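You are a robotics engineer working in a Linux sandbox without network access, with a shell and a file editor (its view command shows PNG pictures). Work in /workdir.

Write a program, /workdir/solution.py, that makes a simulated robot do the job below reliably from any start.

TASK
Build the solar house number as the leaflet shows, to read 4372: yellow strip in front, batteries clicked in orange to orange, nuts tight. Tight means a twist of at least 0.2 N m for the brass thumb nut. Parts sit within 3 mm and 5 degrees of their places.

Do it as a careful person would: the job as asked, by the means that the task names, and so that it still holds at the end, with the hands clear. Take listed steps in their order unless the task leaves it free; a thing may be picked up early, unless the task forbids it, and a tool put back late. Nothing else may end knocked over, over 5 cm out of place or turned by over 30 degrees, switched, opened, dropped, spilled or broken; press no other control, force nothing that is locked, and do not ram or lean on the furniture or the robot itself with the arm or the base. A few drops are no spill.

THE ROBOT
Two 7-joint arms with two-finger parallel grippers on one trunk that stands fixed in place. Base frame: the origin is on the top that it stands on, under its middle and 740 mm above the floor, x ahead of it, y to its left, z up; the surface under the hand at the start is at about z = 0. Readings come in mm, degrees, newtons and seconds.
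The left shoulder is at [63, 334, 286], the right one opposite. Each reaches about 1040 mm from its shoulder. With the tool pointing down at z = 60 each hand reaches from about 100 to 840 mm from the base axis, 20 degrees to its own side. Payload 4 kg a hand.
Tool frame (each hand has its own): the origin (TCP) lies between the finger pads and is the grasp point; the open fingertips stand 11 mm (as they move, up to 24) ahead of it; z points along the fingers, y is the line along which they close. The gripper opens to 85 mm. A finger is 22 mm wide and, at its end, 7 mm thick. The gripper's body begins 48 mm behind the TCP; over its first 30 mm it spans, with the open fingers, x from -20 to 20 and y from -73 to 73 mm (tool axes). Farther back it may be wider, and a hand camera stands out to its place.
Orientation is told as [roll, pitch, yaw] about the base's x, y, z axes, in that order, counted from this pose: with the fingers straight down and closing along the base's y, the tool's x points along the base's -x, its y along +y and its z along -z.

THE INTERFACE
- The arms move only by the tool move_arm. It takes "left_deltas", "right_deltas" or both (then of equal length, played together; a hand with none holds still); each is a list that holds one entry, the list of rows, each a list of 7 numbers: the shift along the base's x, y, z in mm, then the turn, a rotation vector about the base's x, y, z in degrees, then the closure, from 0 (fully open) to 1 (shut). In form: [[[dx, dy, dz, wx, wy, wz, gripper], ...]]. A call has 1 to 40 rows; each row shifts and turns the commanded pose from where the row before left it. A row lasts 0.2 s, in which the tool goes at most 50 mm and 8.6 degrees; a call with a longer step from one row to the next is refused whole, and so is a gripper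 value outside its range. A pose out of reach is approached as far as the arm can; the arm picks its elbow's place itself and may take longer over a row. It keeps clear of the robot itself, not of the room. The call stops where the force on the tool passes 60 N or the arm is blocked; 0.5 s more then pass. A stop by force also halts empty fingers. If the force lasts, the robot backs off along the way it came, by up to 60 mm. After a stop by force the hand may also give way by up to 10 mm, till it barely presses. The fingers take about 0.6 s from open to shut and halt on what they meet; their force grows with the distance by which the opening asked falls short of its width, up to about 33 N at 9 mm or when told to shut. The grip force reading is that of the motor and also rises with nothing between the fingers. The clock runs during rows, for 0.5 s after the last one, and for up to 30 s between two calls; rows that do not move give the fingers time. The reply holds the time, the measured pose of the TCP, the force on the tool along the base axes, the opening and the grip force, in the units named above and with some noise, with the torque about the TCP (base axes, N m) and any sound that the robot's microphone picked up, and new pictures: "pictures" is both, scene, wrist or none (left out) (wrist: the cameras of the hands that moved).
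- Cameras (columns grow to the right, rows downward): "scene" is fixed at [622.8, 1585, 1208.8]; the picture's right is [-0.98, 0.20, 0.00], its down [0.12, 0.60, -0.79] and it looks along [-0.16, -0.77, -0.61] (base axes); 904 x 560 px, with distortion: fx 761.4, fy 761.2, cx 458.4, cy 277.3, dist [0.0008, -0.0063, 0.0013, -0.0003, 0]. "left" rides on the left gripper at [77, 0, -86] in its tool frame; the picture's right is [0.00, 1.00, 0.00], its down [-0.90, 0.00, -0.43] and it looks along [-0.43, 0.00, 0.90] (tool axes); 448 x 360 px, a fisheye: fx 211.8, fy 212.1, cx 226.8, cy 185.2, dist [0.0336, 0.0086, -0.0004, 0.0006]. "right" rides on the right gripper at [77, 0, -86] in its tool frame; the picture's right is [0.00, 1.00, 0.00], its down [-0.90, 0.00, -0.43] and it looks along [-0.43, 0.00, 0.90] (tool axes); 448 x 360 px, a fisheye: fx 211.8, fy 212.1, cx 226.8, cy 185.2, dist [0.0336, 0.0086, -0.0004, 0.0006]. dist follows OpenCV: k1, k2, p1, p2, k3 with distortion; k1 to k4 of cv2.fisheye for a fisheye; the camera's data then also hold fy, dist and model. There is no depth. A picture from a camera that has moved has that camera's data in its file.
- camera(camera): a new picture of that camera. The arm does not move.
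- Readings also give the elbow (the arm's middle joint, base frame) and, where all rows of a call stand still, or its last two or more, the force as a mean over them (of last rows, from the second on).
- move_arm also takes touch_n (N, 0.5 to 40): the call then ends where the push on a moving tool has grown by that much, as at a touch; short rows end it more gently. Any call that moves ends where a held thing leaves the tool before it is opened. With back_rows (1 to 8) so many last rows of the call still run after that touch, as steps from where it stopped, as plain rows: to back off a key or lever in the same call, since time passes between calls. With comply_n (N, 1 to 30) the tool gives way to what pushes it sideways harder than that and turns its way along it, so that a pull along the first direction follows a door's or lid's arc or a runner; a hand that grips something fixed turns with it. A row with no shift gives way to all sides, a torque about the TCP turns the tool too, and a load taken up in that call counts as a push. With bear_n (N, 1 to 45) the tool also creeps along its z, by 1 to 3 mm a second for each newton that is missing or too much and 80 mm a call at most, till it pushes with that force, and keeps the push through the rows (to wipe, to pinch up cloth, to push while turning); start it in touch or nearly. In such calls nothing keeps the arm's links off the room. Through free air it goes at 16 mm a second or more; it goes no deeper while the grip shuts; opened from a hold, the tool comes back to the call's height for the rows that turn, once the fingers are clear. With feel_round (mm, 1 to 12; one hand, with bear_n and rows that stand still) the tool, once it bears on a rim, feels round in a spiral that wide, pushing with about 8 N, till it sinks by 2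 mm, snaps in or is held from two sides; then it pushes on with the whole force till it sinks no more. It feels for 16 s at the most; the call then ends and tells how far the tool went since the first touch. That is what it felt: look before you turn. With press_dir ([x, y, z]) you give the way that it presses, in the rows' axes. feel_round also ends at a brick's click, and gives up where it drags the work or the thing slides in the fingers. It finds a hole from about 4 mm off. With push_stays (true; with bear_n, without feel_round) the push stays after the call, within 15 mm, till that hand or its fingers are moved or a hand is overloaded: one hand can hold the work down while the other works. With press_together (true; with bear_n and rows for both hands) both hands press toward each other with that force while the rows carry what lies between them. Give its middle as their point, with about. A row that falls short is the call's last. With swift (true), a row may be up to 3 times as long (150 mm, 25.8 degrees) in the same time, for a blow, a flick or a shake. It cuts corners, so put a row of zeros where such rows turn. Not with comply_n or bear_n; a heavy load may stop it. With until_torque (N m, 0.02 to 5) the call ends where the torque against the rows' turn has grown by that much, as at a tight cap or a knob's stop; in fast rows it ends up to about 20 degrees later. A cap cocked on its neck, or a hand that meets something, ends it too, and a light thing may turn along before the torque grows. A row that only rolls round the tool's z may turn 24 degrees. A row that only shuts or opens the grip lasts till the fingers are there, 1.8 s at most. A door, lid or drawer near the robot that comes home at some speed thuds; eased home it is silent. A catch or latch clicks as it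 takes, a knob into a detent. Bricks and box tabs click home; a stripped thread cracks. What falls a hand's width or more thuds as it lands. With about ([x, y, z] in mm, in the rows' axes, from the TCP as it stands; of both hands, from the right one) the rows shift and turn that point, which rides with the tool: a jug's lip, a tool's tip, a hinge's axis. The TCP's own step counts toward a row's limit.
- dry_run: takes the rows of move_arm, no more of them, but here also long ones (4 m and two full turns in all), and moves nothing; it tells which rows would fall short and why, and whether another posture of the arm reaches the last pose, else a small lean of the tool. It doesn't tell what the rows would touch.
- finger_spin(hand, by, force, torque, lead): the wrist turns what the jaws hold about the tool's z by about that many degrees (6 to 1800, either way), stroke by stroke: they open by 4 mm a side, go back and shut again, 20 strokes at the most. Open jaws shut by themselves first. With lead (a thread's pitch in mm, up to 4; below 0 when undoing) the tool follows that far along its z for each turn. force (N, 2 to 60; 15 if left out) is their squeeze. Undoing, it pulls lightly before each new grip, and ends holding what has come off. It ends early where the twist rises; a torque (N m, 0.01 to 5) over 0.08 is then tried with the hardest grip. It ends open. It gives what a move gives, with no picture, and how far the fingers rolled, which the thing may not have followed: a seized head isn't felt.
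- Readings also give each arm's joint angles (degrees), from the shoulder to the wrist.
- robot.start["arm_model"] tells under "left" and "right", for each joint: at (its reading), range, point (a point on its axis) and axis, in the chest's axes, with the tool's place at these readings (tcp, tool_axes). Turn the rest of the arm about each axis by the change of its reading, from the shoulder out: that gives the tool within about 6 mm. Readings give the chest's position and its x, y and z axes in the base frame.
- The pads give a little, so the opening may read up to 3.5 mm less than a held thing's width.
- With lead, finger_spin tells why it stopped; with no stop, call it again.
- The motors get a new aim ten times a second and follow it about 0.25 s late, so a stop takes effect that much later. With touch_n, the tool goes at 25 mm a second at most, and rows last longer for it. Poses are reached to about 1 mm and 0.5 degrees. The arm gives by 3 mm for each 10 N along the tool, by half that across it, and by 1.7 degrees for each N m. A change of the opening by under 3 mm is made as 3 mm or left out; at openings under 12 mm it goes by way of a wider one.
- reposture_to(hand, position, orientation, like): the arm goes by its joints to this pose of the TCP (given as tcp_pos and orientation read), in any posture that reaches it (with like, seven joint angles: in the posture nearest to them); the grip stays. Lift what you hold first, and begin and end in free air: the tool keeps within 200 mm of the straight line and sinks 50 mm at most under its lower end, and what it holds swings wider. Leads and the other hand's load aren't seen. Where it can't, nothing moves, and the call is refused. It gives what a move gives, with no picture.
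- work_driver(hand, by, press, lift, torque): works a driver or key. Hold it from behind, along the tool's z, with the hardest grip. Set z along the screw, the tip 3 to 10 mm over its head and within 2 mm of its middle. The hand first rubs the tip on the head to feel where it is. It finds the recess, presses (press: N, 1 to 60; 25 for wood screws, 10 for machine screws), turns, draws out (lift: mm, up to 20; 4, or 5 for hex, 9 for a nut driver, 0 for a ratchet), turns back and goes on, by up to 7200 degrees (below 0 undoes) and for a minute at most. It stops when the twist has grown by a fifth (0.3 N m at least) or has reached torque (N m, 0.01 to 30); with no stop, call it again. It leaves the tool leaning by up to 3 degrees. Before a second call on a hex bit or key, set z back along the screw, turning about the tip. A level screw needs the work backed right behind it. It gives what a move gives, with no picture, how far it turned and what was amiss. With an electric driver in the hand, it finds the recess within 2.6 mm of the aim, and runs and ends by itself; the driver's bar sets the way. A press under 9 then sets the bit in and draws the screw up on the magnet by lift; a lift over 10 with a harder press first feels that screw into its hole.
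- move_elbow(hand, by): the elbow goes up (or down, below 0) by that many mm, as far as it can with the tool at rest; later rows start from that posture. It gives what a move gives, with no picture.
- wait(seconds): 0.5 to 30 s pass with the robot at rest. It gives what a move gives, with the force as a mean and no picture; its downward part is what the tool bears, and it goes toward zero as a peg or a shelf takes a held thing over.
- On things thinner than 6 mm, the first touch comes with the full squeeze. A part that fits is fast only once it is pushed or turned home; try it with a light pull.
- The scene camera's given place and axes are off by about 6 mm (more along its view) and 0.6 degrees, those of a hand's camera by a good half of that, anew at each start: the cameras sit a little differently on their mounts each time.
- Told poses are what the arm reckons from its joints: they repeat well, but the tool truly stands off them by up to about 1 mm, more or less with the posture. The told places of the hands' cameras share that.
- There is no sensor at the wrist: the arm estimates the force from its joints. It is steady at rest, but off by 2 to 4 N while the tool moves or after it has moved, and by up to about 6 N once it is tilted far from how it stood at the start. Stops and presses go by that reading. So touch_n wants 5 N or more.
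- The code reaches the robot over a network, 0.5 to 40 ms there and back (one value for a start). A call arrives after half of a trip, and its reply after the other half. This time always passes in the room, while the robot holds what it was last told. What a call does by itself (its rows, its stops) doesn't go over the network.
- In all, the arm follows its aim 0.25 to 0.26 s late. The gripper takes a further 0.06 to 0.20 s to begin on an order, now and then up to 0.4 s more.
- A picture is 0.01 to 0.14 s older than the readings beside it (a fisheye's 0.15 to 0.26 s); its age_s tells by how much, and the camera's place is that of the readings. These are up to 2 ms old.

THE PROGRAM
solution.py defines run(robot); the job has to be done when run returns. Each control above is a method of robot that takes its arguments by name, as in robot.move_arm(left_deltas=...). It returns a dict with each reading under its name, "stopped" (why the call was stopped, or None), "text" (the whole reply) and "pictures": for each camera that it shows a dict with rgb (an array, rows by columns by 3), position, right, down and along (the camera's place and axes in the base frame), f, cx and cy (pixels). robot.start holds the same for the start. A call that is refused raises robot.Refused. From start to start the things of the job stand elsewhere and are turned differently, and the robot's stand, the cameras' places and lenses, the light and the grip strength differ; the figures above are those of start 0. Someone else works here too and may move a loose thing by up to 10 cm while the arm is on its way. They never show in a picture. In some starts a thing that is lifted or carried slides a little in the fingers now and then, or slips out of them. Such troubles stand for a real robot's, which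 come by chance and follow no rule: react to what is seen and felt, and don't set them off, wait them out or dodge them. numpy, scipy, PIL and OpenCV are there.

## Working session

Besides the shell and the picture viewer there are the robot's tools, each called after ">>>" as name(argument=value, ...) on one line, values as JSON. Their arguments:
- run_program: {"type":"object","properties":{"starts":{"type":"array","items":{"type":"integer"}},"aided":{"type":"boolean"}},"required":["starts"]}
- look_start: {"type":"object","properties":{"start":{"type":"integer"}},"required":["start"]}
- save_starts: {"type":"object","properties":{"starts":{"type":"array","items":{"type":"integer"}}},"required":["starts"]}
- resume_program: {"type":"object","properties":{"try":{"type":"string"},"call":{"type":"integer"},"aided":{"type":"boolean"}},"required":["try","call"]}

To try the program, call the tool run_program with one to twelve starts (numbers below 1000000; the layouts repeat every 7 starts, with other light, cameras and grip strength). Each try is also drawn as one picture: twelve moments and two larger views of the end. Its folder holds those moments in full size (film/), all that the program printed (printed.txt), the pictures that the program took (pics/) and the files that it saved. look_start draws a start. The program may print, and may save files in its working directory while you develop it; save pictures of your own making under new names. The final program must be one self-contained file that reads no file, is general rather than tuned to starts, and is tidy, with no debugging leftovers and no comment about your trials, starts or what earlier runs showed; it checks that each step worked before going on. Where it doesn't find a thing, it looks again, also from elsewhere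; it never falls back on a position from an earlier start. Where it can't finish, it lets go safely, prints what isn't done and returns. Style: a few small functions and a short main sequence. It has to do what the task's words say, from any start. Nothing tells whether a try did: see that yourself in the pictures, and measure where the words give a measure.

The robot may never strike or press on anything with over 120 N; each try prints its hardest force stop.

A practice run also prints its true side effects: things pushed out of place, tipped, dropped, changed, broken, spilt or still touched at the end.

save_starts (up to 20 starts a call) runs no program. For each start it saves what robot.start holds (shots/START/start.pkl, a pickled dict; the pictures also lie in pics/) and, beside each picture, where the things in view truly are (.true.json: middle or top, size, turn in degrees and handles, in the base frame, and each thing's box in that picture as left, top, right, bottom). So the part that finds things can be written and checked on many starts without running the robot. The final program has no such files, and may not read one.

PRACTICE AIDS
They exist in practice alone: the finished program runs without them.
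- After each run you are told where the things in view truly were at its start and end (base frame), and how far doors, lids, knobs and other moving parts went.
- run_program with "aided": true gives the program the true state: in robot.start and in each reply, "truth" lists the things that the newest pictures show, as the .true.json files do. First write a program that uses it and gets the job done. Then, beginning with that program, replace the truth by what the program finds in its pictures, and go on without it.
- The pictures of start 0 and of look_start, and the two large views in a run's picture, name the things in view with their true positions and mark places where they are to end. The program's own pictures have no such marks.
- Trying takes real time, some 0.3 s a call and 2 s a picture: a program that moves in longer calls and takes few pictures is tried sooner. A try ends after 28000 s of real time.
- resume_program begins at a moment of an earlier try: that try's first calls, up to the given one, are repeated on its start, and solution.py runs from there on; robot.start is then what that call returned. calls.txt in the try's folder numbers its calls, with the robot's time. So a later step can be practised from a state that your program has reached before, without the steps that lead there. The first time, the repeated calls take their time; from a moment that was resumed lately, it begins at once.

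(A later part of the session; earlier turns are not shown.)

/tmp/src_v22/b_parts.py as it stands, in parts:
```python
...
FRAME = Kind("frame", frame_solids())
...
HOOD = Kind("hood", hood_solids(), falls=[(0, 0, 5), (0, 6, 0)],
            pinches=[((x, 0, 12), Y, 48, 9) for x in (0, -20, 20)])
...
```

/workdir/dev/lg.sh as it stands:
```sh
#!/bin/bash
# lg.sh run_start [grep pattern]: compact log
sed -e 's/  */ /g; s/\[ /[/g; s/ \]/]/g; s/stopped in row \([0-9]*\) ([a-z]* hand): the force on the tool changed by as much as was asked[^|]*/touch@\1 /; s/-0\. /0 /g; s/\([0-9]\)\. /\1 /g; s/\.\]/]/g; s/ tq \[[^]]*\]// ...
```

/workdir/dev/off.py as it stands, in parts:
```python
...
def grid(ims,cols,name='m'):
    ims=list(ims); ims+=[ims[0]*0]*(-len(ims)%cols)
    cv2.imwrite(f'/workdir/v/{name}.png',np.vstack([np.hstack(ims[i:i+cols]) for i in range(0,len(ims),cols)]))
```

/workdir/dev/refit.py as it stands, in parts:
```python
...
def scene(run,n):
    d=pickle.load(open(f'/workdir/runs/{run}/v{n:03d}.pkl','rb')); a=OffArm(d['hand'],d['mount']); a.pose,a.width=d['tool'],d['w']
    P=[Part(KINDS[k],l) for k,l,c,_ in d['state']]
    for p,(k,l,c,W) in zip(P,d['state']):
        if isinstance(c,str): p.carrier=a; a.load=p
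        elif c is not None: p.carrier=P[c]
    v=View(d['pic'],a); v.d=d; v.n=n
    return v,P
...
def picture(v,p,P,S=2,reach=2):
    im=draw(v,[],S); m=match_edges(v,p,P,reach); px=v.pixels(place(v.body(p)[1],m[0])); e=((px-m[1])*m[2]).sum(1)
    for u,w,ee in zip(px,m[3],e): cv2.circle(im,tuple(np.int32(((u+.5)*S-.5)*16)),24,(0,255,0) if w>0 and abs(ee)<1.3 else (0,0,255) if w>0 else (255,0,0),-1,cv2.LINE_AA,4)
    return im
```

```bash
cd /workdir; export OMP_NUM_THREADS=1 OPENBLAS_NUM_THREADS=1; dev/lg.sh 024_start39 "SETBACK|fit|touch [0-9]|nutmove" 190 | awk '/t918\] SETB/{p=1} p' | head -12; python3 - <<'E'
import sys; sys.path.insert(0,'dev'); from refit import *
ims=[]
for r,n in (('024_start39',72),('024_start32',78)):
    v,P=scene(r,n)
    for k in (HOOD,FRAME): ims.append(picture(v,[p for p in P if p.kind is k][0],P,2,3))
grid(ims,2)
E
```

```text
[397 t918] SETBACK the frame has been moved
[399 t922] fit v81 nut 0.91 d[0 0 0 0 0 0] 
[399 t922] fit v81 frame 0.68 d[0.3 0.4 0 0 0 -0.2] ; rail nan d[0 0 0 0 0 0] ; hood 0.90 d[0.3 0.1 0 0 0 0.1] 
[402 t925] fit v82 nut 0.88 d[0 0 0 0 0 -0] 
[402 t925] fit v82 frame 0.71 d[-0.2 0.8 0 0 0 -0.1] ; rail nan d[0 -0.1 0 0 0 -0] ; hood 0.67 d[0.4 0 0.1 0 0 0.1] 
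[423 t1100] touch 8 height -0.44 aside before [-0.33 -0.44] after [-0.73 -0.64] f [0.2 1.7 1.8]
```

View /workdir/v/m.png

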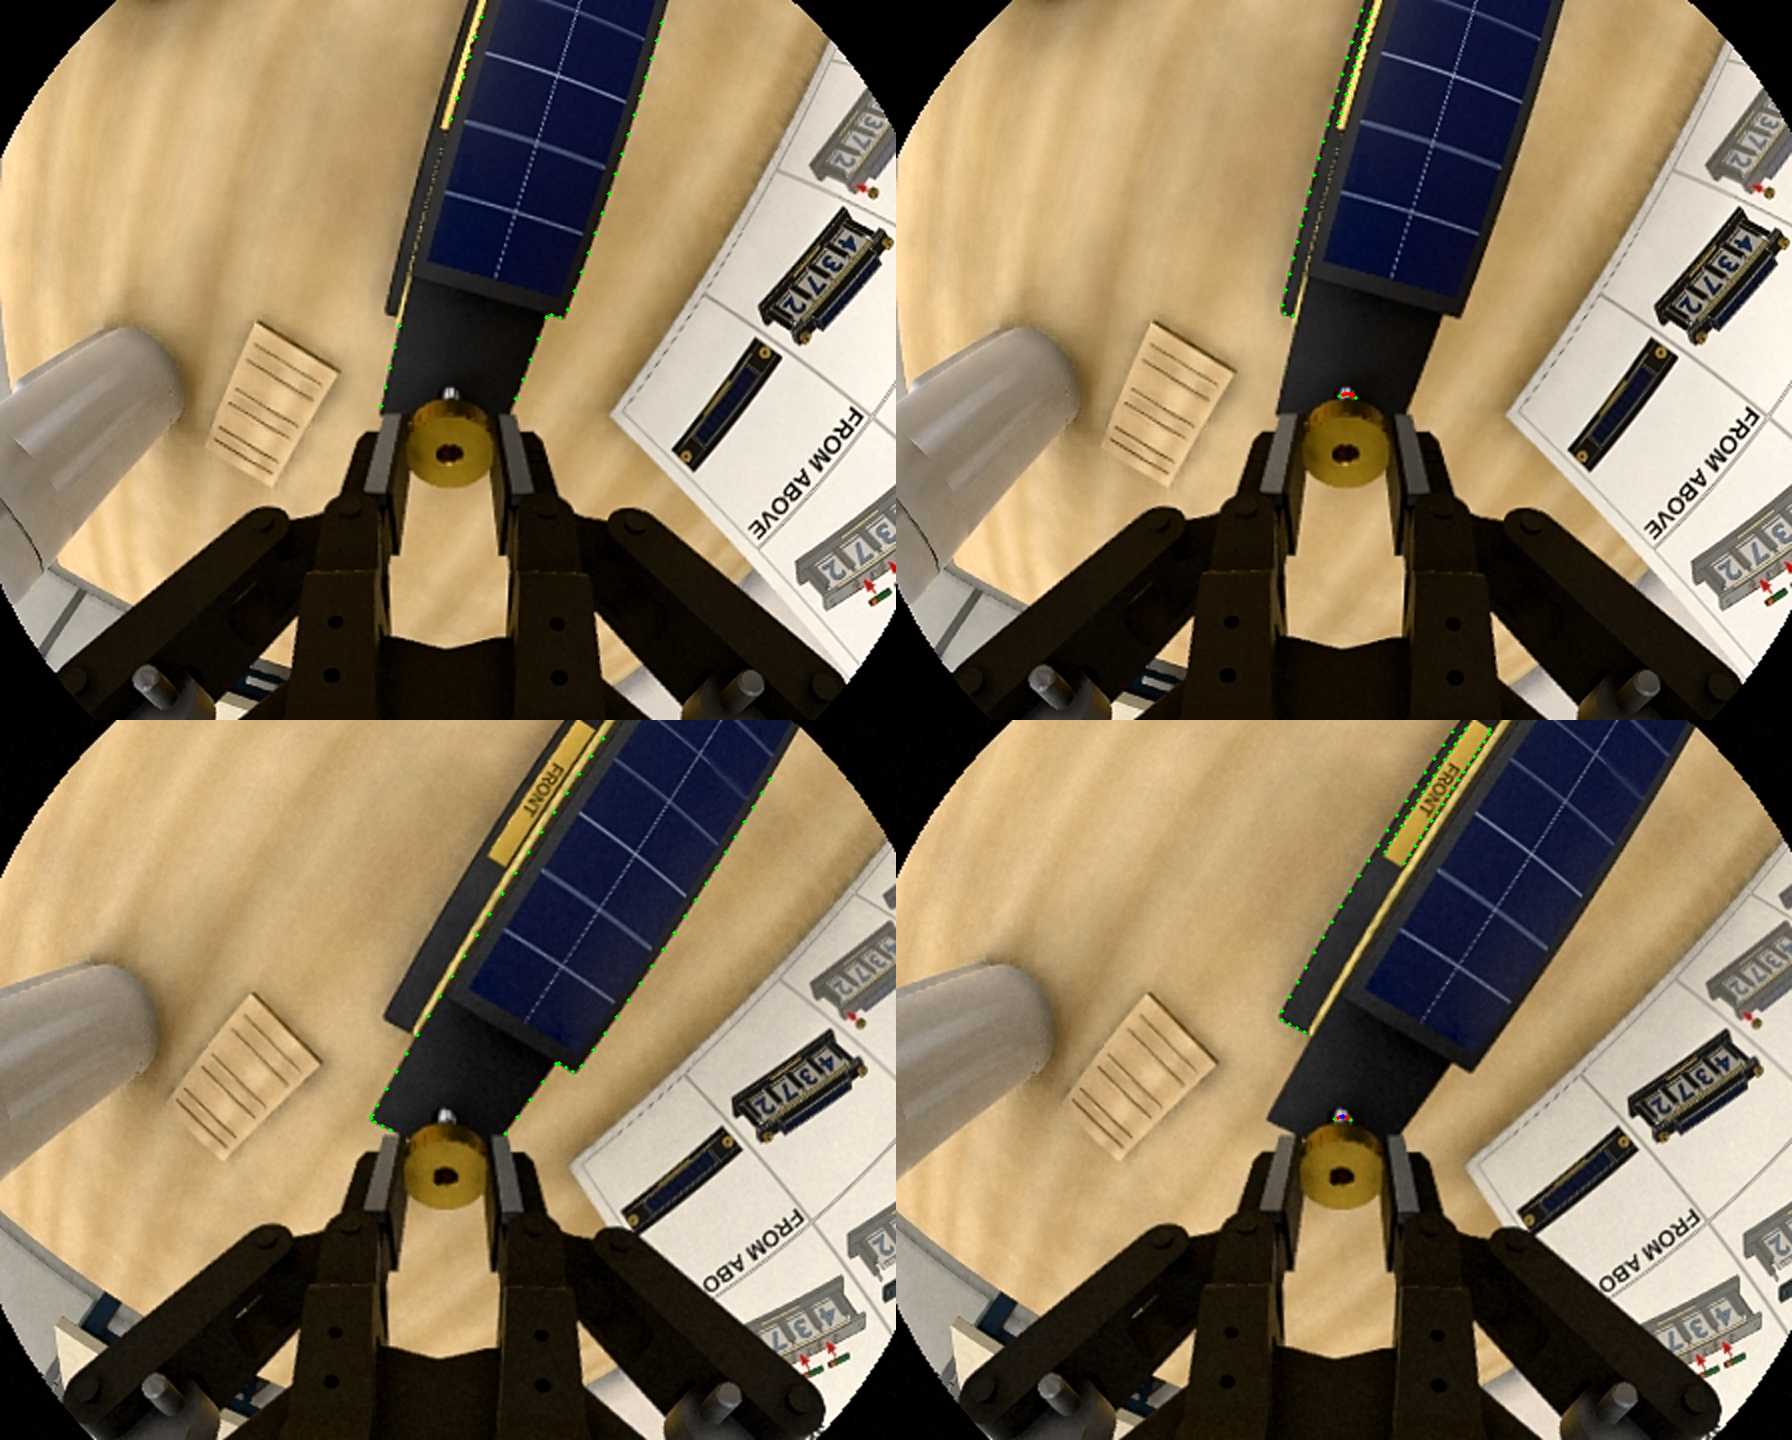

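```bash
cd /workdir; ls; wc -l src/*; cat dev/build.sh; cat src/a_geometry.py src/b_parts.py
```

```text
dev
pics
runs
shots
solution.py
src
start0
v
  140 src/a_geometry.py
  116 src/b_parts.py
  125 src/c_arm.py
  294 src/d_vision.py
  220 src/e_robot.py
  224 src/f_look.py
  384 src/g_job.py
 1503 total
#!/bin/bash
# build.sh [extra files...]: sources + extras -> solution.py
cd /workdir; cat src/*.py "$@" > solution.py; python3 -c "import ast;ast.parse(open('solution.py').read())"; wc -l solution.py
import contextlib
import functools
import itertools

import cv2
import numpy as np
from scipy.sparse.csgraph import dijkstra
from scipy.spatial.transform import Rotation

HANDS = ("left", "right")
X, Y, Z = np.eye(3)


# ---------------------------------------------------------------- poses and solids

def pose(position=(0, 0, 0), rotation=np.eye(3)):
    matrix = np.eye(4)
    matrix[:3, :3], matrix[:3, 3] = rotation, position
    return matrix


def shift(x=0.0, y=0.0, z=0.0):
    return pose((x, y, z))


def turn(x=0.0, y=0.0, z=0.0):
    """The pose that turns by this rotation vector, in degrees."""
    return pose(rotation=Rotation.from_rotvec([x, y, z], degrees=True).as_matrix())


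def inverse(matrix):
    return pose(-matrix[:3, :3].T @ matrix[:3, 3], matrix[:3, :3].T)


def place(matrix, points):
    return np.asarray(points, float) @ matrix[:3, :3].T + matrix[:3, 3]


def step_between(start, end):
    """Shift and rotation vector, in the outer frame, that lead from one pose to another."""
    spin = Rotation.from_matrix(end[:3, :3] @ start[:3, :3].T).as_rotvec(degrees=True)
    return np.r_[end[:3, 3] - start[:3, 3], spin]


def advance(start, step, pivot=None):
    """The pose reached from the start by a shift and a turn about the outer frame's axes, through its origin or a pivot."""
    pivot = start[:3, 3] if pivot is None else pivot
    return shift(*pivot + step[:3]) @ turn(*step[3:]) @ shift(*-pivot) @ start


def gap(start, end):
    """Distance and angle between two poses."""
    step = step_between(start, end)
    return np.linalg.norm(step[:3]), np.linalg.norm(step[3:])


def unit(vectors):
    return vectors / (np.linalg.norm(vectors, axis=-1, keepdims=True) + 1e-12)


def heading(matrix):
    return np.degrees(np.arctan2(matrix[1, 0], matrix[0, 0]))


def slant(matrix):
    return np.degrees(np.arccos(np.clip(matrix[2, 2], -1, 1)))


def prism(bottom, top, colour):
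    """A convex solid between two rings of corners; colour None stands for one whose edges are not used."""
    return np.array(bottom, float), np.array(top, float), colour


def box(xs, ys, zs, colour):
    ring = [(xs[0], ys[0]), (xs[1], ys[0]), (xs[1], ys[1]), (xs[0], ys[1])]
    return prism(*[[(x, y, z) for x, y in ring] for z in zs], colour)


def rod(start, end, radius, colour, end_radius=None, sides=20):
    axis = unit(np.subtract(end, start, dtype=float))
    across = unit(np.cross(axis, Y if abs(axis[1]) < 0.9 else X))
    angles = np.arange(sides)[:, None] * 2 * np.pi / sides
    ring = (np.cos(angles) * across + np.sin(angles) * np.cross(axis, across)) * (1 + 3.3 / sides ** 2)
    return prism(start + radius * ring, end + (end_radius or radius) * ring, colour)


class Shape:
    """A union of convex solids, with their faces and edges laid out for ray casting."""

    def __init__(self, solids):
        corners, normals, offsets, edges, owners = [], [], [], [], []
        for index, (bottom, top, _) in enumerate(solids):
            count, corner, face = len(bottom), len(corners), len(normals)
            middle = (bottom.mean(0) + top.mean(0)) / 2
            for a, b, c in [(bottom[i], bottom[i - 1], top[i]) for i in range(count)] + [bottom[:3], top[:3]]:
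                normal = unit(np.cross(b - a, c - a))
                normals.append(normal * np.sign(normal @ (a - middle)))
                offsets.append(normals[-1] @ a)
                owners.append(index)
            for i in range(count):
                a, b, side = corner + i, corner + (i - 1) % count, face + i
                edges += [(a, b, side, face + count), (a + count, b + count, side, face + count + 1),
                          (a, a + count, side, face + (i + 1) % count)]
            corners += [*bottom, *top]
        self.corners, self.normals, self.offsets = np.array(corners), np.array(normals), np.array(offsets)
        self.edges, self.owners = np.array(edges), np.array(owners)
        self.first_faces = np.searchsorted(owners, np.arange(len(solids)))
        self.colours = np.array([solids[owner][2] or (np.nan,) * 3 for owner in owners], float)
        self.pieces = [((bottom.mean(0) + top.mean(0)) / 2, colour) for bottom, top, colour in solids]
        self.bounds = np.array([self.corners.min(0), self.corners.max(0)])

    def cast(self, origins, rays):
        """Depth (inf for a miss) and face of each ray's first hit."""
        origins, rays = np.broadcast_arrays(origins, rays + 1e-9)
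        depth, face = np.full(len(rays), np.inf), np.zeros(len(rays), int)
        slabs = (self.bounds[:, None] - origins) / rays
        near = slabs.min(0).max(1) < slabs.max(0).min(1)
        if near.any():
            slope = rays[near] @ self.normals.T + 1e-12
            reach = (self.offsets - origins[near] @ self.normals.T) / slope
            inward = np.where(slope < 0, reach, -np.inf)
            enter = np.maximum.reduceat(inward, self.first_faces, axis=1)
            leave = np.minimum.reduceat(np.where(slope > 0, reach, np.inf), self.first_faces, axis=1)
            enter[(enter > leave) | (enter < 0)] = np.inf
            depth[near] = enter.min(1)
            face[near] = np.where(self.owners == enter.argmin(1)[:, None], inward, -np.inf).argmax(1)
        return depth, face

    def front_edges(self, origin):
        """The edges of the coloured faces that are turned to the origin."""
        facing = (self.normals @ origin > self.offsets) & ~np.isnan(self.colours[:, 0])
        return self.edges[facing[self.edges[:, 2:]].any(1)]

    def distance(self, points):
        """A lower bound of each point's distance from the shape."""
        distance = np.linalg.norm(points - np.clip(points, *self.bounds), axis=-1)
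        near = distance < 100
        beyond_faces = np.maximum.reduceat(points[near] @ self.normals.T - self.offsets, self.first_faces, axis=1)
        distance[near] = np.maximum(beyond_faces.min(1), distance[near])
        return distance


# ---------------------------------------------------------------- the kit
# Each part has x to the right, -y to the front and z up, as the leaflet shows it.

WOOD, BLACK, GREY, WHITE = (200, 168, 118), (48, 47, 50), (100, 102, 108), (215, 213, 208)
STEEL, YELLOW, BRASS, SHADOW = (170, 168, 165), (215, 190, 100), (170, 135, 40), (45, 37, 22)
ORANGE, GREEN, BLUE, TIN = (205, 105, 35), (45, 125, 65), (32, 38, 72), (105, 88, 65)
SLOTS, BAYS, STUDS = (-102, -34, 34, 102), (-66, 0, 66), (-150, 150)
DIGITS = {  # the stroke of each digit on its tile, as (x, z)
    "2": [(-13, 58), (-8, 67), (1, 68), (9, 62), (9, 52), (-11, 24), (18, 24)],
    "3": [(-11, 64), (-3, 69), (6, 66), (9, 57), (3, 47), (-3, 46), (7, 41), (10, 31), (4, 22), (-5, 21), (-12, 25)],
    "4": [(8, 18), (8, 70), (-14, 39), (17, 39)],
    "5": [(12, 67), (-7, 67), (-7, 47), (3, 49), (10, 42), (10, 30), (3, 22), (-6, 21), (-13, 25)],
    "7": [(-16, 66), (12, 66), (-8, 20)]}


def frame_solids():
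    solids = [box((-164, 164), (-39.4, 39.4), (0, 13), BLACK), box((-50.3, 50.3), (-34.1, -21.8), (13, 14.3), YELLOW)]
    solids += [box((max(x - 9.5, -139), min(x + 9.5, 139)), (-10, 10), (13, 78), BLACK) for x in range(-136, 137, 68)]
    for x in STUDS:
        solids += [rod((x, 0, 13), (x, 0, 106), 7.8, BLACK), rod((x, 0, 106), (x, 0, 127.5), 3, STEEL),
                   rod((x, 0, 127.5), (x, 0, 129), 3, STEEL, end_radius=2)]
    return solids


def rail_solids():
    solids = [box((-165, 165), (-24, 24), (0, 11), GREY), box((-129, 129), (-26.3, -23.9), (2, 9), YELLOW)]
    for x in BAYS:
        solids += [box((x + 25.8, x + 28.7), (-7.8, 7.8), (10, 22), ORANGE),
                   box((x - 28.7, x - 25.8), (-7.8, 7.8), (10, 22), STEEL),
                   box((x + 16.1, x + 24.1), (-17.4, -15.4), (10, 11.2), WHITE),
                   box((x + 19.1, x + 21.1), (-20.4, -12.4), (10, 11.2), WHITE)]
    return solids + [rod((x, 0, 1), (x, 0, 11.1), 3.9, SHADOW) for x in STUDS]


def hood_solids():
    return [box((-165, 165), (-23.9, 23.9), (0, 5.6), BLACK), box((-105.7, 105.7), (-23.9, 23.9), (5, 23.4), BLACK),
            box((-100.5, 100.5), (-20.3, 20.3), (20, 23.7), BLUE)]


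def battery_solids():
    return [rod((-24.6, 0, 0), (9.2, 0, 0), 6.9, GREEN), rod((9.2, 0, 0), (23.4, 0, 0), 6.9, ORANGE),
            rod((-24.8, 0, 0), (-24, 0, 0), 4.9, TIN), rod((23, 0, 0), (25, 0, 0), 2.6, TIN)]


def nut_solids():
    return [rod((0, 0, 0), (0, 0, 6), 8, BRASS), rod((0, 0, 6), (0, 0, 16), 13.1, BRASS),
            rod((0, 0, -0.1), (0, 0, 16.1), 3.4, SHADOW)]


def stand_solids():
    """The mast and the columns of the arms."""
    return [rod((0, 0, 0), (0, 0, 48), 52, None), box((-100, 80), (-30, 30), (48, 112), None),
            rod((10, 0, 100), (-210, 0, 900), 24, None, sides=12),
            *[rod((60, y, z), (60, y, 240), radius, None) for y in (330, -330) for z, radius in ((0, 50), (50, 64))]]


class Kind:
    """A sort of thing: its shape, its number, the height at which it is laid out, how it may fall and be pinched.

    A fall is a tilt about x, a tilt about y and the height of the lowest corner.
    A pinch is a point, the direction across the pads, the width there and how far the tips reach below the point.
    """

    def __init__(self, name, solids, count=1, height=0, falls=(), pinches=()):
        self.name, self.shape, self.count, self.rest, self.pinches = name, Shape(solids), count, shift(z=height), pinches
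        self.middle, self.falls = self.shape.bounds.mean(0), []
        for about_x, about_y, above in falls:
            tilted = turn(x=about_x) @ turn(y=about_y) @ shift(*-self.middle)
            self.falls.append(shift(z=above - self.lowest(tilted)) @ tilted)

    def lowest(self, where):
        return place(where, self.shape.corners)[:, 2].min()


FRAME = Kind("frame", frame_solids())
RAIL = Kind("rail", rail_solids(), falls=[(0, 0, 5), (0, 6, 0), (0, -6, 0)],
            pinches=[((x, -1.1, 6), Y, 50.3, 4) for x in (0, -20, 20)])
HOOD = Kind("hood", hood_solids(), falls=[(0, 0, 5), (0, 6, 0)],
            pinches=[((x, 0, 12), Y, 48, 9) for x in (0, -20, 20)])
TILE = Kind("tile", [box((-29.8, 29.8), (-3.95, 3.95), (0, 89.4), WHITE)], 5, 8,
            falls=list(itertools.product(range(0, 91, 15), (0, 30, 60, 90), (4, 18))),
            pinches=[((0, 0, 76), Y, 9, 17), ((0, 0, 76), X, 59.6, 3), ((0, 0, 45), X, 59.6, 3)])
BATTERY = Kind("battery", battery_solids(), 3, 13, falls=[(0, 0, 0)],
               pinches=[((0, 0, 0), Y, 13.7, 3.7), *[((0, y, 0), X, 49.5, 3.7) for y in (0, -6, 6)]])
NUT = Kind("nut", nut_solids(), 2, falls=[(0, 0, 8), (50, 0, 0), (90, 0, 0), (180, 0, 0)],
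           pinches=[((0, 0, 11), turn(z=yaw)[:3, 0], 25.6, 3.7) for yaw in range(0, 180, 30)])
LEAFLET = Kind("leaflet", [prism(*[[(x, -96, 4), (x, -93, 2), (x, 57, 263), (x, 54, 265)] for x in (-210, 210)], WHITE),
                           prism(*[[(x, -85, 0), (x, 96, 0), (x, 55, 245)] for x in (-170, 170)], None)])
STAND = Kind("stand", stand_solids())
WALL = Kind("wall", [box((-2000, 2000), (0, 500), (0, 2000), None)])


class Part:
    """A thing whose pose is kept relative to what carries it: an arm, another part or, with None, the table."""

    def __init__(self, kind, local, carrier=None):
        self.kind, self.local, self.carrier = kind, local, carrier
        self.digit, self.grip, self.fallen = None, None, False

    @property
    def pose(self):
        return self.local if self.carrier is None else self.carrier.pose @ self.local

    @property
    def middle(self):
        return place(self.pose, self.kind.middle)

    @property
    def tilt(self):
        return slant(self.pose)

    def overlaps(self, other):
        core = self.kind.middle + 0.07 * (np.indices((11, 11, 11)).reshape(3, -1).T - 5) * np.ptp(self.kind.shape.bounds, axis=0)
        return other.kind.shape.distance(place(inverse(other.pose) @ self.pose, core)).min() <= 0
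```

```bash
cd /workdir; cat src/g_job.py
```

```text
# ---------------------------------------------------------------- handling parts

LEANS = (0, -10, 10, -20, 20, -32, 32, -45, 45)
OFFSETS = ((0, 0), (1.3, 0), (-1.3, 0), (0, 1.6), (0, -1.6), (2.6, 0), (-2.6, 0))
ROOM_TO_LET_GO, STROKE, TIGHT = 10, 200, 0.32


def opening(width):
    """How far the jaws open to go down round a part this wide."""
    return min(width + 18, 70)


def grips(part):
    """Ways to pinch the part from above, the plainest first: cost, tool pose in the part's frame and width."""
    options = []
    for (point, across, width, bite), side, lean in itertools.product(part.kind.pinches, (1, -1), LEANS):
        point, across = place(part.pose, point), side * part.pose[:3, :3] @ across
        sine, cosine = np.sin(np.radians(lean)), np.cos(np.radians(lean))
        if part.kind is NUT:  # the pads stay centred on its rim
            aside, depth = 0, min(bite, (point[2] - NUT.lowest(part.pose) - 1.3 - PAD * abs(sine)) / cosine)
        else:  # the pads' lowest corner comes to the pinch
            aside, depth = PAD * sine, (bite - PAD * abs(sine) * (1 - abs(sine))) / cosine
        if abs(across[2]) < 0.72 and depth > -0.5:
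            tool = shift(*point) @ facing(Z - across[2] * across, across) @ turn(y=lean) @ shift(aside, 0, depth - fingertip(width))
            cost = 3 * abs(lean) + 60 * abs(across[2]) + 2 * np.linalg.norm((point - part.middle)[:2]) + width / 2
            options.append((cost, inverse(part.pose) @ tool, width))
    return sorted(options, key=lambda option: option[0])


def misgiving(bench, tool):
    """A cost for grips like those that have failed."""
    return sum(50 * (tool[:3, 1] @ failed[:3, 1]) ** 20 + 50 * (gap(tool, failed)[1] < 5)
               for failed in bench.failed if gap(tool, failed)[0] < 30)


def drawn_back(tool, distance):
    """The tool pose drawn up by this distance in the plane between the pads."""
    return shift(*distance * unit(Z - tool[2, 1] * tool[:3, 1])) @ tool


def raised(kind, where):
    """The part's pose when lifted straight up to be carried."""
    return shift(z=max(CARRY_HEIGHT - kind.lowest(where), 0)) @ where


def way_down(bench, arm, kind, grip, width, goal, screwed=False):
    """Cost, posture above the goal and the goal as the part is turned there, for setting down a part in this grip."""
    balls, options = np.r_[hand_balls(width), load_balls(Part(kind, inverse(grip)))], [(np.inf, None, goal)]
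    angles, asides = range(0, 360, 45) if kind is NUT else [0], (-105, 105) if kind in (RAIL, HOOD) else [0]
    for angle, aside in itertools.product(angles, asides):
        turned = goal @ turn(z=angle)
        way = [raised(kind, turned) @ shift(y=aside), raised(kind, turned), turned]
        way += [turned @ turn(z=-share * STROKE) for share in (0.5, 1) if screwed]
        lean = 180 - slant(turned @ grip)
        if lean < (8 if screwed else 72):
            cost, posture = bench.approach(arm, [where @ grip for where in way], balls, width + ROOM_TO_LET_GO)
            options.append((cost + lean ** 2 / 20, posture, turned))
    return min(options, key=lambda option: option[0])


def choose_grip(bench, part, goals, screwed=False):
    """The easiest arm and grip for taking the part to one of the goals: arm, grip, width, posture, goal; or None."""
    best, least = None, np.inf
    for (cost, grip, width), arm in itertools.product(grips(part), bench.arms):
        tool = part.pose @ grip
        doubt = misgiving(bench, tool)
        cost += SWITCH_COST * (arm is not bench.active) + doubt
        if cost < least - 15 and doubt < 180 and not (screwed and grip[2, 2] > -0.99):
            way = [raised(part.kind, part.pose) @ grip, drawn_back(tool, 45), tool]
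            taking, posture = bench.approach(arm, way, hand_balls(opening(width)), opening(width), part)
            for goal in goals if cost + taking < least else ():
                total = cost + taking + way_down(bench, arm, part.kind, grip, width, goal, screwed)[0]
                if total < least:
                    best, least = (arm, grip, width, posture, goal), total
                    break
    return best


def take(bench, part, grip, width):
    """Go down round the part, shut the fingers on it and lift it."""
    arm = bench.active
    arm.move(part.pose @ grip, touch_n=12)
    error = inverse(arm.pose) @ part.pose @ grip
    if np.linalg.norm(error[:3, 3]) > 2.5:
        raise Setback(f"the fingers did not get down round the {part.kind.name}")
    arm.grip(0)
    if abs(arm.width - width) > 3:
        forget(bench, part)
        raise Setback(f"the fingers missed the {part.kind.name}")
    bench.failed = [tool for tool in bench.failed if gap(tool, arm.pose)[1] > 5]
    part.local, part.carrier, arm.load = shift(error[0, 3], 0, error[2, 3]) @ inverse(grip), arm, part
    rise(arm)


def pick(bench, part, arm, grip, width, posture):
    bench.failed.append(part.pose @ grip)
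    arm.grip(opening(width))
    bench.bring(arm, posture)
    track_loose(bench, arm, part, 4)
    arm.reach(drawn_back(part.pose @ grip, 45))
    track_loose(bench, arm, part, 2)
    bench.bare.append(Part(part.kind, part.pose))
    take(bench, part, grip, width)


def rise(arm):
    """Go up clear of the parts; jaws that are tilted sideways first draw back along their pads."""
    def lowest():
        return arm.load.kind.lowest(arm.load.pose) if arm.load else arm.pose[2, 3] - 25

    if abs(arm.pose[2, 1]) > 0.1 and lowest() < 80:
        arm.reach(drawn_back(arm.pose, 35))
    if lowest() < CARRY_HEIGHT - 5:
        arm.reach(shift(z=CARRY_HEIGHT - lowest()) @ arm.pose)


def let_go(arm, carrier, where):
    part, arm.load = arm.load, None
    part.carrier, part.grip, part.local = carrier, inverse(part.local), where
    arm.grip(arm.width + ROOM_TO_LET_GO)


def carry(bench, goals, screwed=False):
    """Take the held part to above the first goal at which it can be set down; returns that as it is turned there."""
    arm = bench.active
    for goal in goals:
        cost, posture, turned = way_down(bench, arm, arm.load.kind, inverse(arm.load.local), float(arm.width), goal, screwed)
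        if cost < np.inf:
            bench.bring(arm, posture)
            return turned
    raise Setback(f"the {arm.load.kind.name} cannot be set down in this grip")


def holding(arm, where):
    """The tool pose that puts the held part there."""
    return where @ inverse(arm.load.local)


def on_the_spot(part, tilt):
    """Poses at various headings in which the part, tilted this much about its x, rests where it is now."""
    turns = [turn(z=yaw) @ turn(x=tilt) @ shift(*-part.kind.middle) for yaw in range(0, 360, 45)]
    return [shift(*part.middle[:2], max(part.kind.lowest(part.pose), 0) - part.kind.lowest(where)) @ where for where in turns]


def spare_places(bench, part):
    """Upright poses for the part: where it has fallen, and places that its like, the rail or the hood have left bare."""
    places = on_the_spot(part, 0) if part.tilt > 45 and part.kind.lowest(part.pose) < 4 else []
    for bare in [bare for bare in bench.bare if bare.tilt < 1]:
        if bare.kind is part.kind:
            places += [bare.pose, bare.pose @ turn(z=180)]
        elif bare.kind in (RAIL, HOOD) and part.kind in (BATTERY, NUT):
            places += [bare.pose @ shift(x, 0, -part.kind.lowest(shift())) for x in (0, -70, 70, -130, 130)]
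    return [where for where in places if all(
        other.kind.shape.distance(place(inverse(other.pose) @ where, part.kind.shape.corners)).min() > 12
        for other in bench.parts if other is not part)]


def put_down(bench, goals):
    arm = bench.active
    goal = carry(bench, [shift(z=slack) @ goal for goal in goals for slack in (0, 4, 10)])
    with contextlib.suppress(Setback):
        track_load(bench, arm.look())
    arm.reach(holding(arm, shift(z=25) @ goal), 0.5)
    height = arm.touch_down(holding(arm, goal), 8, 3)
    let_go(arm, None, shift(z=height) @ goal)
    rise(arm)


def restage(bench, part, goal):
    """Stand the part where it can be taken to the goal; one that is upside down is first laid on its back."""
    places = [where for where in spare_places(bench, part)
              if choose_grip(bench, Part(part.kind, where), [goal], part.kind is NUT)]
    plan = choose_grip(bench, part, places)
    if not plan and part.tilt > 100:
        plan = choose_grip(bench, part, [shift(z=10) @ where for where in on_the_spot(part, -90)])
    if not plan:
        raise Missing(f"the {part.kind.name} is out of reach")
    fallen = part.tilt > 1
    pick(bench, part, *plan[:4])
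    put_down(bench, [plan[4]])
    if fallen:
        forget(bench, part)


def fetch(bench, step):
    """Get a part for this step into a hand, putting it down on the way if it needs another grip."""
    goal = step.goal(bench)
    for _ in range(6):
        parts = sorted(find(bench, step.kind, step.digit), key=lambda part: gap(part.pose, goal)[0] + 10 * part.tilt)
        for part in parts:
            if part.kind is HOOD and gap(part.pose, goal)[1] > 90:
                part.local = part.local @ turn(z=180)
            plan = part.digit == step.digit and choose_grip(bench, part, [goal], step.kind is NUT)
            if plan:
                return pick(bench, part, *plan[:4])
        restage(bench, parts[0], goal)
    raise Missing(f"the {step.kind.name} cannot be brought into a good grip")


# ---------------------------------------------------------------- the steps of the leaflet

def line_up(bench, step, entry):
    """Hold the part just over where it enters, entry mm above its seat, at one small offset after another.

    Yields the tool pose at which the part would be seated.
    """
    arm = bench.active
    turned = inverse(step.goal(bench)) @ carry(bench, [step.goal(bench)], step.kind is NUT)
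    view = arm.look()
    track_load(bench, view)
    track_frame(bench, view, 4)
    arm.reach(holding(arm, raised(step.kind, step.goal(bench) @ turned)))
    for offset in OFFSETS:
        arm.reach(holding(arm, shift(z=entry + 14) @ step.goal(bench) @ turned))
        view = arm.look()
        track_load(bench, view)
        if step.kind not in (RAIL, HOOD):
            track_frame(bench, view, 1.5)
        target = holding(arm, step.goal(bench) @ shift(*offset) @ turned)
        arm.reach(shift(z=entry + 4) @ target, 0.4)
        yield target
        arm.reach(shift(z=entry + 6 + target[2, 3] - arm.pose[2, 3]) @ arm.pose)
    raise Setback(f"the {step.kind.name} does not go in")


def circle(arm):
    """Press lightly and go round in small circles, so that what rests on a rim finds its way in."""
    shares = np.linspace(0, 1, 37)
    path = 2.4 * np.sin(np.pi * shares) * np.exp(6j * np.pi * shares)
    arm.play([[step.real, step.imag, 0, 0, 0, 0] for step in np.diff(path)], bear_n=7, press_dir=[0, 0, -1])


def slot_in(bench, step):
    """Tiles slide down between the posts, the rail and the hood over the studs."""
    arm, entry = bench.active, {TILE: 66, RAIL: 23, HOOD: 13}[step.kind]
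    for target in line_up(bench, step, entry):
        height = arm.touch_down(target, 10)
        if height > entry / 6 + 1 and step.kind is not TILE:
            circle(arm)
            height = arm.touch_down(shift(z=target[2, 3] - arm.pose[2, 3]) @ arm.pose, 10)
        if height <= entry / 6 + 1:
            return let_go(arm, step.base(bench), step.seat)


def lay_battery(bench, step):
    """Lay a battery on the clips between its contacts."""
    for target in line_up(bench, step, 12):
        if bench.active.touch_down(target, 9, 2) < 8.5:
            return let_go(bench.active, step.base(bench), step.seat)


def press_on(arm, point, force):
    """Press on a part with shut fingertips; returns how far above the point its top then is."""
    arm.reach(shift(z=25) @ arm.pose)
    arm.grip(0)
    lowest = np.clip(-20 * arm.pose[2, 0], -1, 1) * PAD, 0, fingertip(0)
    on_top = shift(*point - place(arm.pose, lowest)) @ arm.pose
    arm.reach(shift(z=14) @ on_top)
    height = arm.touch_down(on_top, force, 3)
    arm.reach(shift(z=25) @ on_top)
    return height


def click_in(bench, battery):
    """Press a battery home; if it won't go, take it out again."""
    arm, width = bench.active, BATTERY.pinches[0][2]
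    height = press_on(arm, place(battery.pose, (0, 0, 6.9)), 38)
    rise(arm)
    if resemblance(BATTERY, shift(z=max(height, 0)) @ battery.pose, [arm.look()]) < 0.6:
        forget(bench, battery)
        raise Setback("the battery fell out of its bay")
    if height > 2:
        arm.grip(width + ROOM_TO_LET_GO)
        take(bench, battery, shift(z=height - 2) @ battery.grip, width)
        raise Setback("the battery did not click in")


def start_nut(bench, step):
    """Feel a nut onto its stud and give it a first turn."""
    arm, target = bench.active, next(line_up(bench, step, 6))
    arm.move(shift(z=4) @ target, 1, touch_n=6)
    arm.play(np.zeros((3, 6)), bear_n=10, feel_round=3, press_dir=[0, 0, -1])
    rows, centre = np.tile([0, 0, 0, 0, 0, -STROKE / 10], (10, 1)), arm.load.pose[:3, 3] - arm.pose[:3, 3]
    arm.play(rows, bear_n=8, press_dir=[0, 0, -1], about=centre.tolist())
    seat = shift(*arm.load.pose[:2, 3], step.goal(bench)[2, 3]) @ turn(z=heading(target @ arm.load.local))
    let_go(arm, step.base(bench), inverse(step.base(bench).pose) @ seat)


def tighten(bench, nut):
    """Run a nut down and tighten it; if it doesn't get tight on its seat, take it off again."""
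    arm, width = bench.active, NUT.pinches[0][2]
    grip = shift(*place(nut.pose, (0, 0, 9.5 + fingertip(width)))) @ facing(Z, (nut.pose @ nut.grip)[:3, 1])

    def spin(**options):
        arm.aim_jaws(width + ROOM_TO_LET_GO)
        arm.reach(shift(z=max(arm.pose[2, 3] - grip[2, 3], 0)) @ grip @ turn(z=STROKE / 2))
        arm.reach(grip)
        arm.read(arm.robot.finger_spin(hand=arm.hand, **options))
        if arm.width < width - 3:
            forget(bench, nut)
            raise Setback("the nut fell off its stud")
        return str(arm.reply["stopped"])

    tight = any("torque asked for" in spin(by=720, torque=TIGHT, lead=1) for _ in range(4))
    if tight and press_on(arm, place(nut.pose, (0, 0, 16)), 8) < 2.5:
        return
    for _ in range(2):
        spin(by=-1800, torque=2 * TIGHT, lead=-1)
        if arm.width < width + 3:
            nut.local, nut.carrier, arm.load = inverse(arm.pose) @ shift(z=6) @ nut.pose, arm, nut
            arm.grip(0)
            raise Setback("the nut does not get tight")
    raise Missing("the nut is stuck")


class Step:
    """One part to be fitted: what it is, on which part it is seated and where, how it is put there and made fast."""

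    def __init__(self, name, kind, base_kind, seat, put=slot_in, fasten=None, digit=None):
        self.name, self.kind, self.base_kind, self.seat = name, kind, base_kind, seat
        self.put, self.fasten, self.digit = put, fasten, digit

    def base(self, bench):
        return parts_of(bench, self.base_kind)[0]

    def goal(self, bench):
        return self.base(bench).pose @ self.seat


STEPS = [*[Step(f"tile {digit}", TILE, FRAME, shift(x, 0, 14), digit=digit) for x, digit in zip(SLOTS, "4372")],
         Step("rail", RAIL, FRAME, shift(z=106)),
         *[Step(f"battery {n}", BATTERY, RAIL, shift(x, 0, 18), lay_battery, click_in) for n, x in enumerate(BAYS, 1)],
         Step("hood", HOOD, FRAME, shift(z=117)),
         *[Step(f"nut {n}", NUT, FRAME, shift(x, 0, 123), start_nut, tighten) for n, x in enumerate(STUDS, 1)]]


def recover(bench, put_back):
    """After a setback, come up clear of the parts and, if asked, put the held one back where it was taken."""
    arm, part = bench.active, bench.active.load
    if part and arm.width < 4:
        forget(bench, part)
        arm.load = None
    if not arm.load:
        arm.grip(arm.width + ROOM_TO_LET_GO)
    rise(arm)
    if arm.load and put_back:
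        put_down(bench, [bench.bare[-1].pose, *spare_places(bench, part)])
        bench.failed.append(part.pose @ part.grip)
        forget(bench, part)


def carry_out(bench, step):
    part = None
    for attempt in range(12):
        try:
            if attempt:
                recover(bench, put_back=attempt % 3 == 0 or bench.active.load is not part)
            if part not in bench.parts or part.carrier is not step.base(bench):
                if not bench.active.load:
                    fetch(bench, step)
                part = bench.active.load
                step.put(bench, step)
            if step.fasten:
                step.fasten(bench, part)
            return rise(bench.active)
        except Setback as setback:
            reason = setback
    raise Missing(reason)


def run(robot):
    bench, remaining = Bench(robot), list(STEPS)
    try:
        survey(bench)
        while remaining:
            carry_out(bench, remaining[0])
            remaining.pop(0)
    except (Setback, Missing) as reason:
        print(f"Not done: {', '.join(step.name for step in remaining)} ({reason})")
    with contextlib.suppress(Setback):
        recover(bench, put_back=True)
        bench.travel(bench.active, bench.active.parked)
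```

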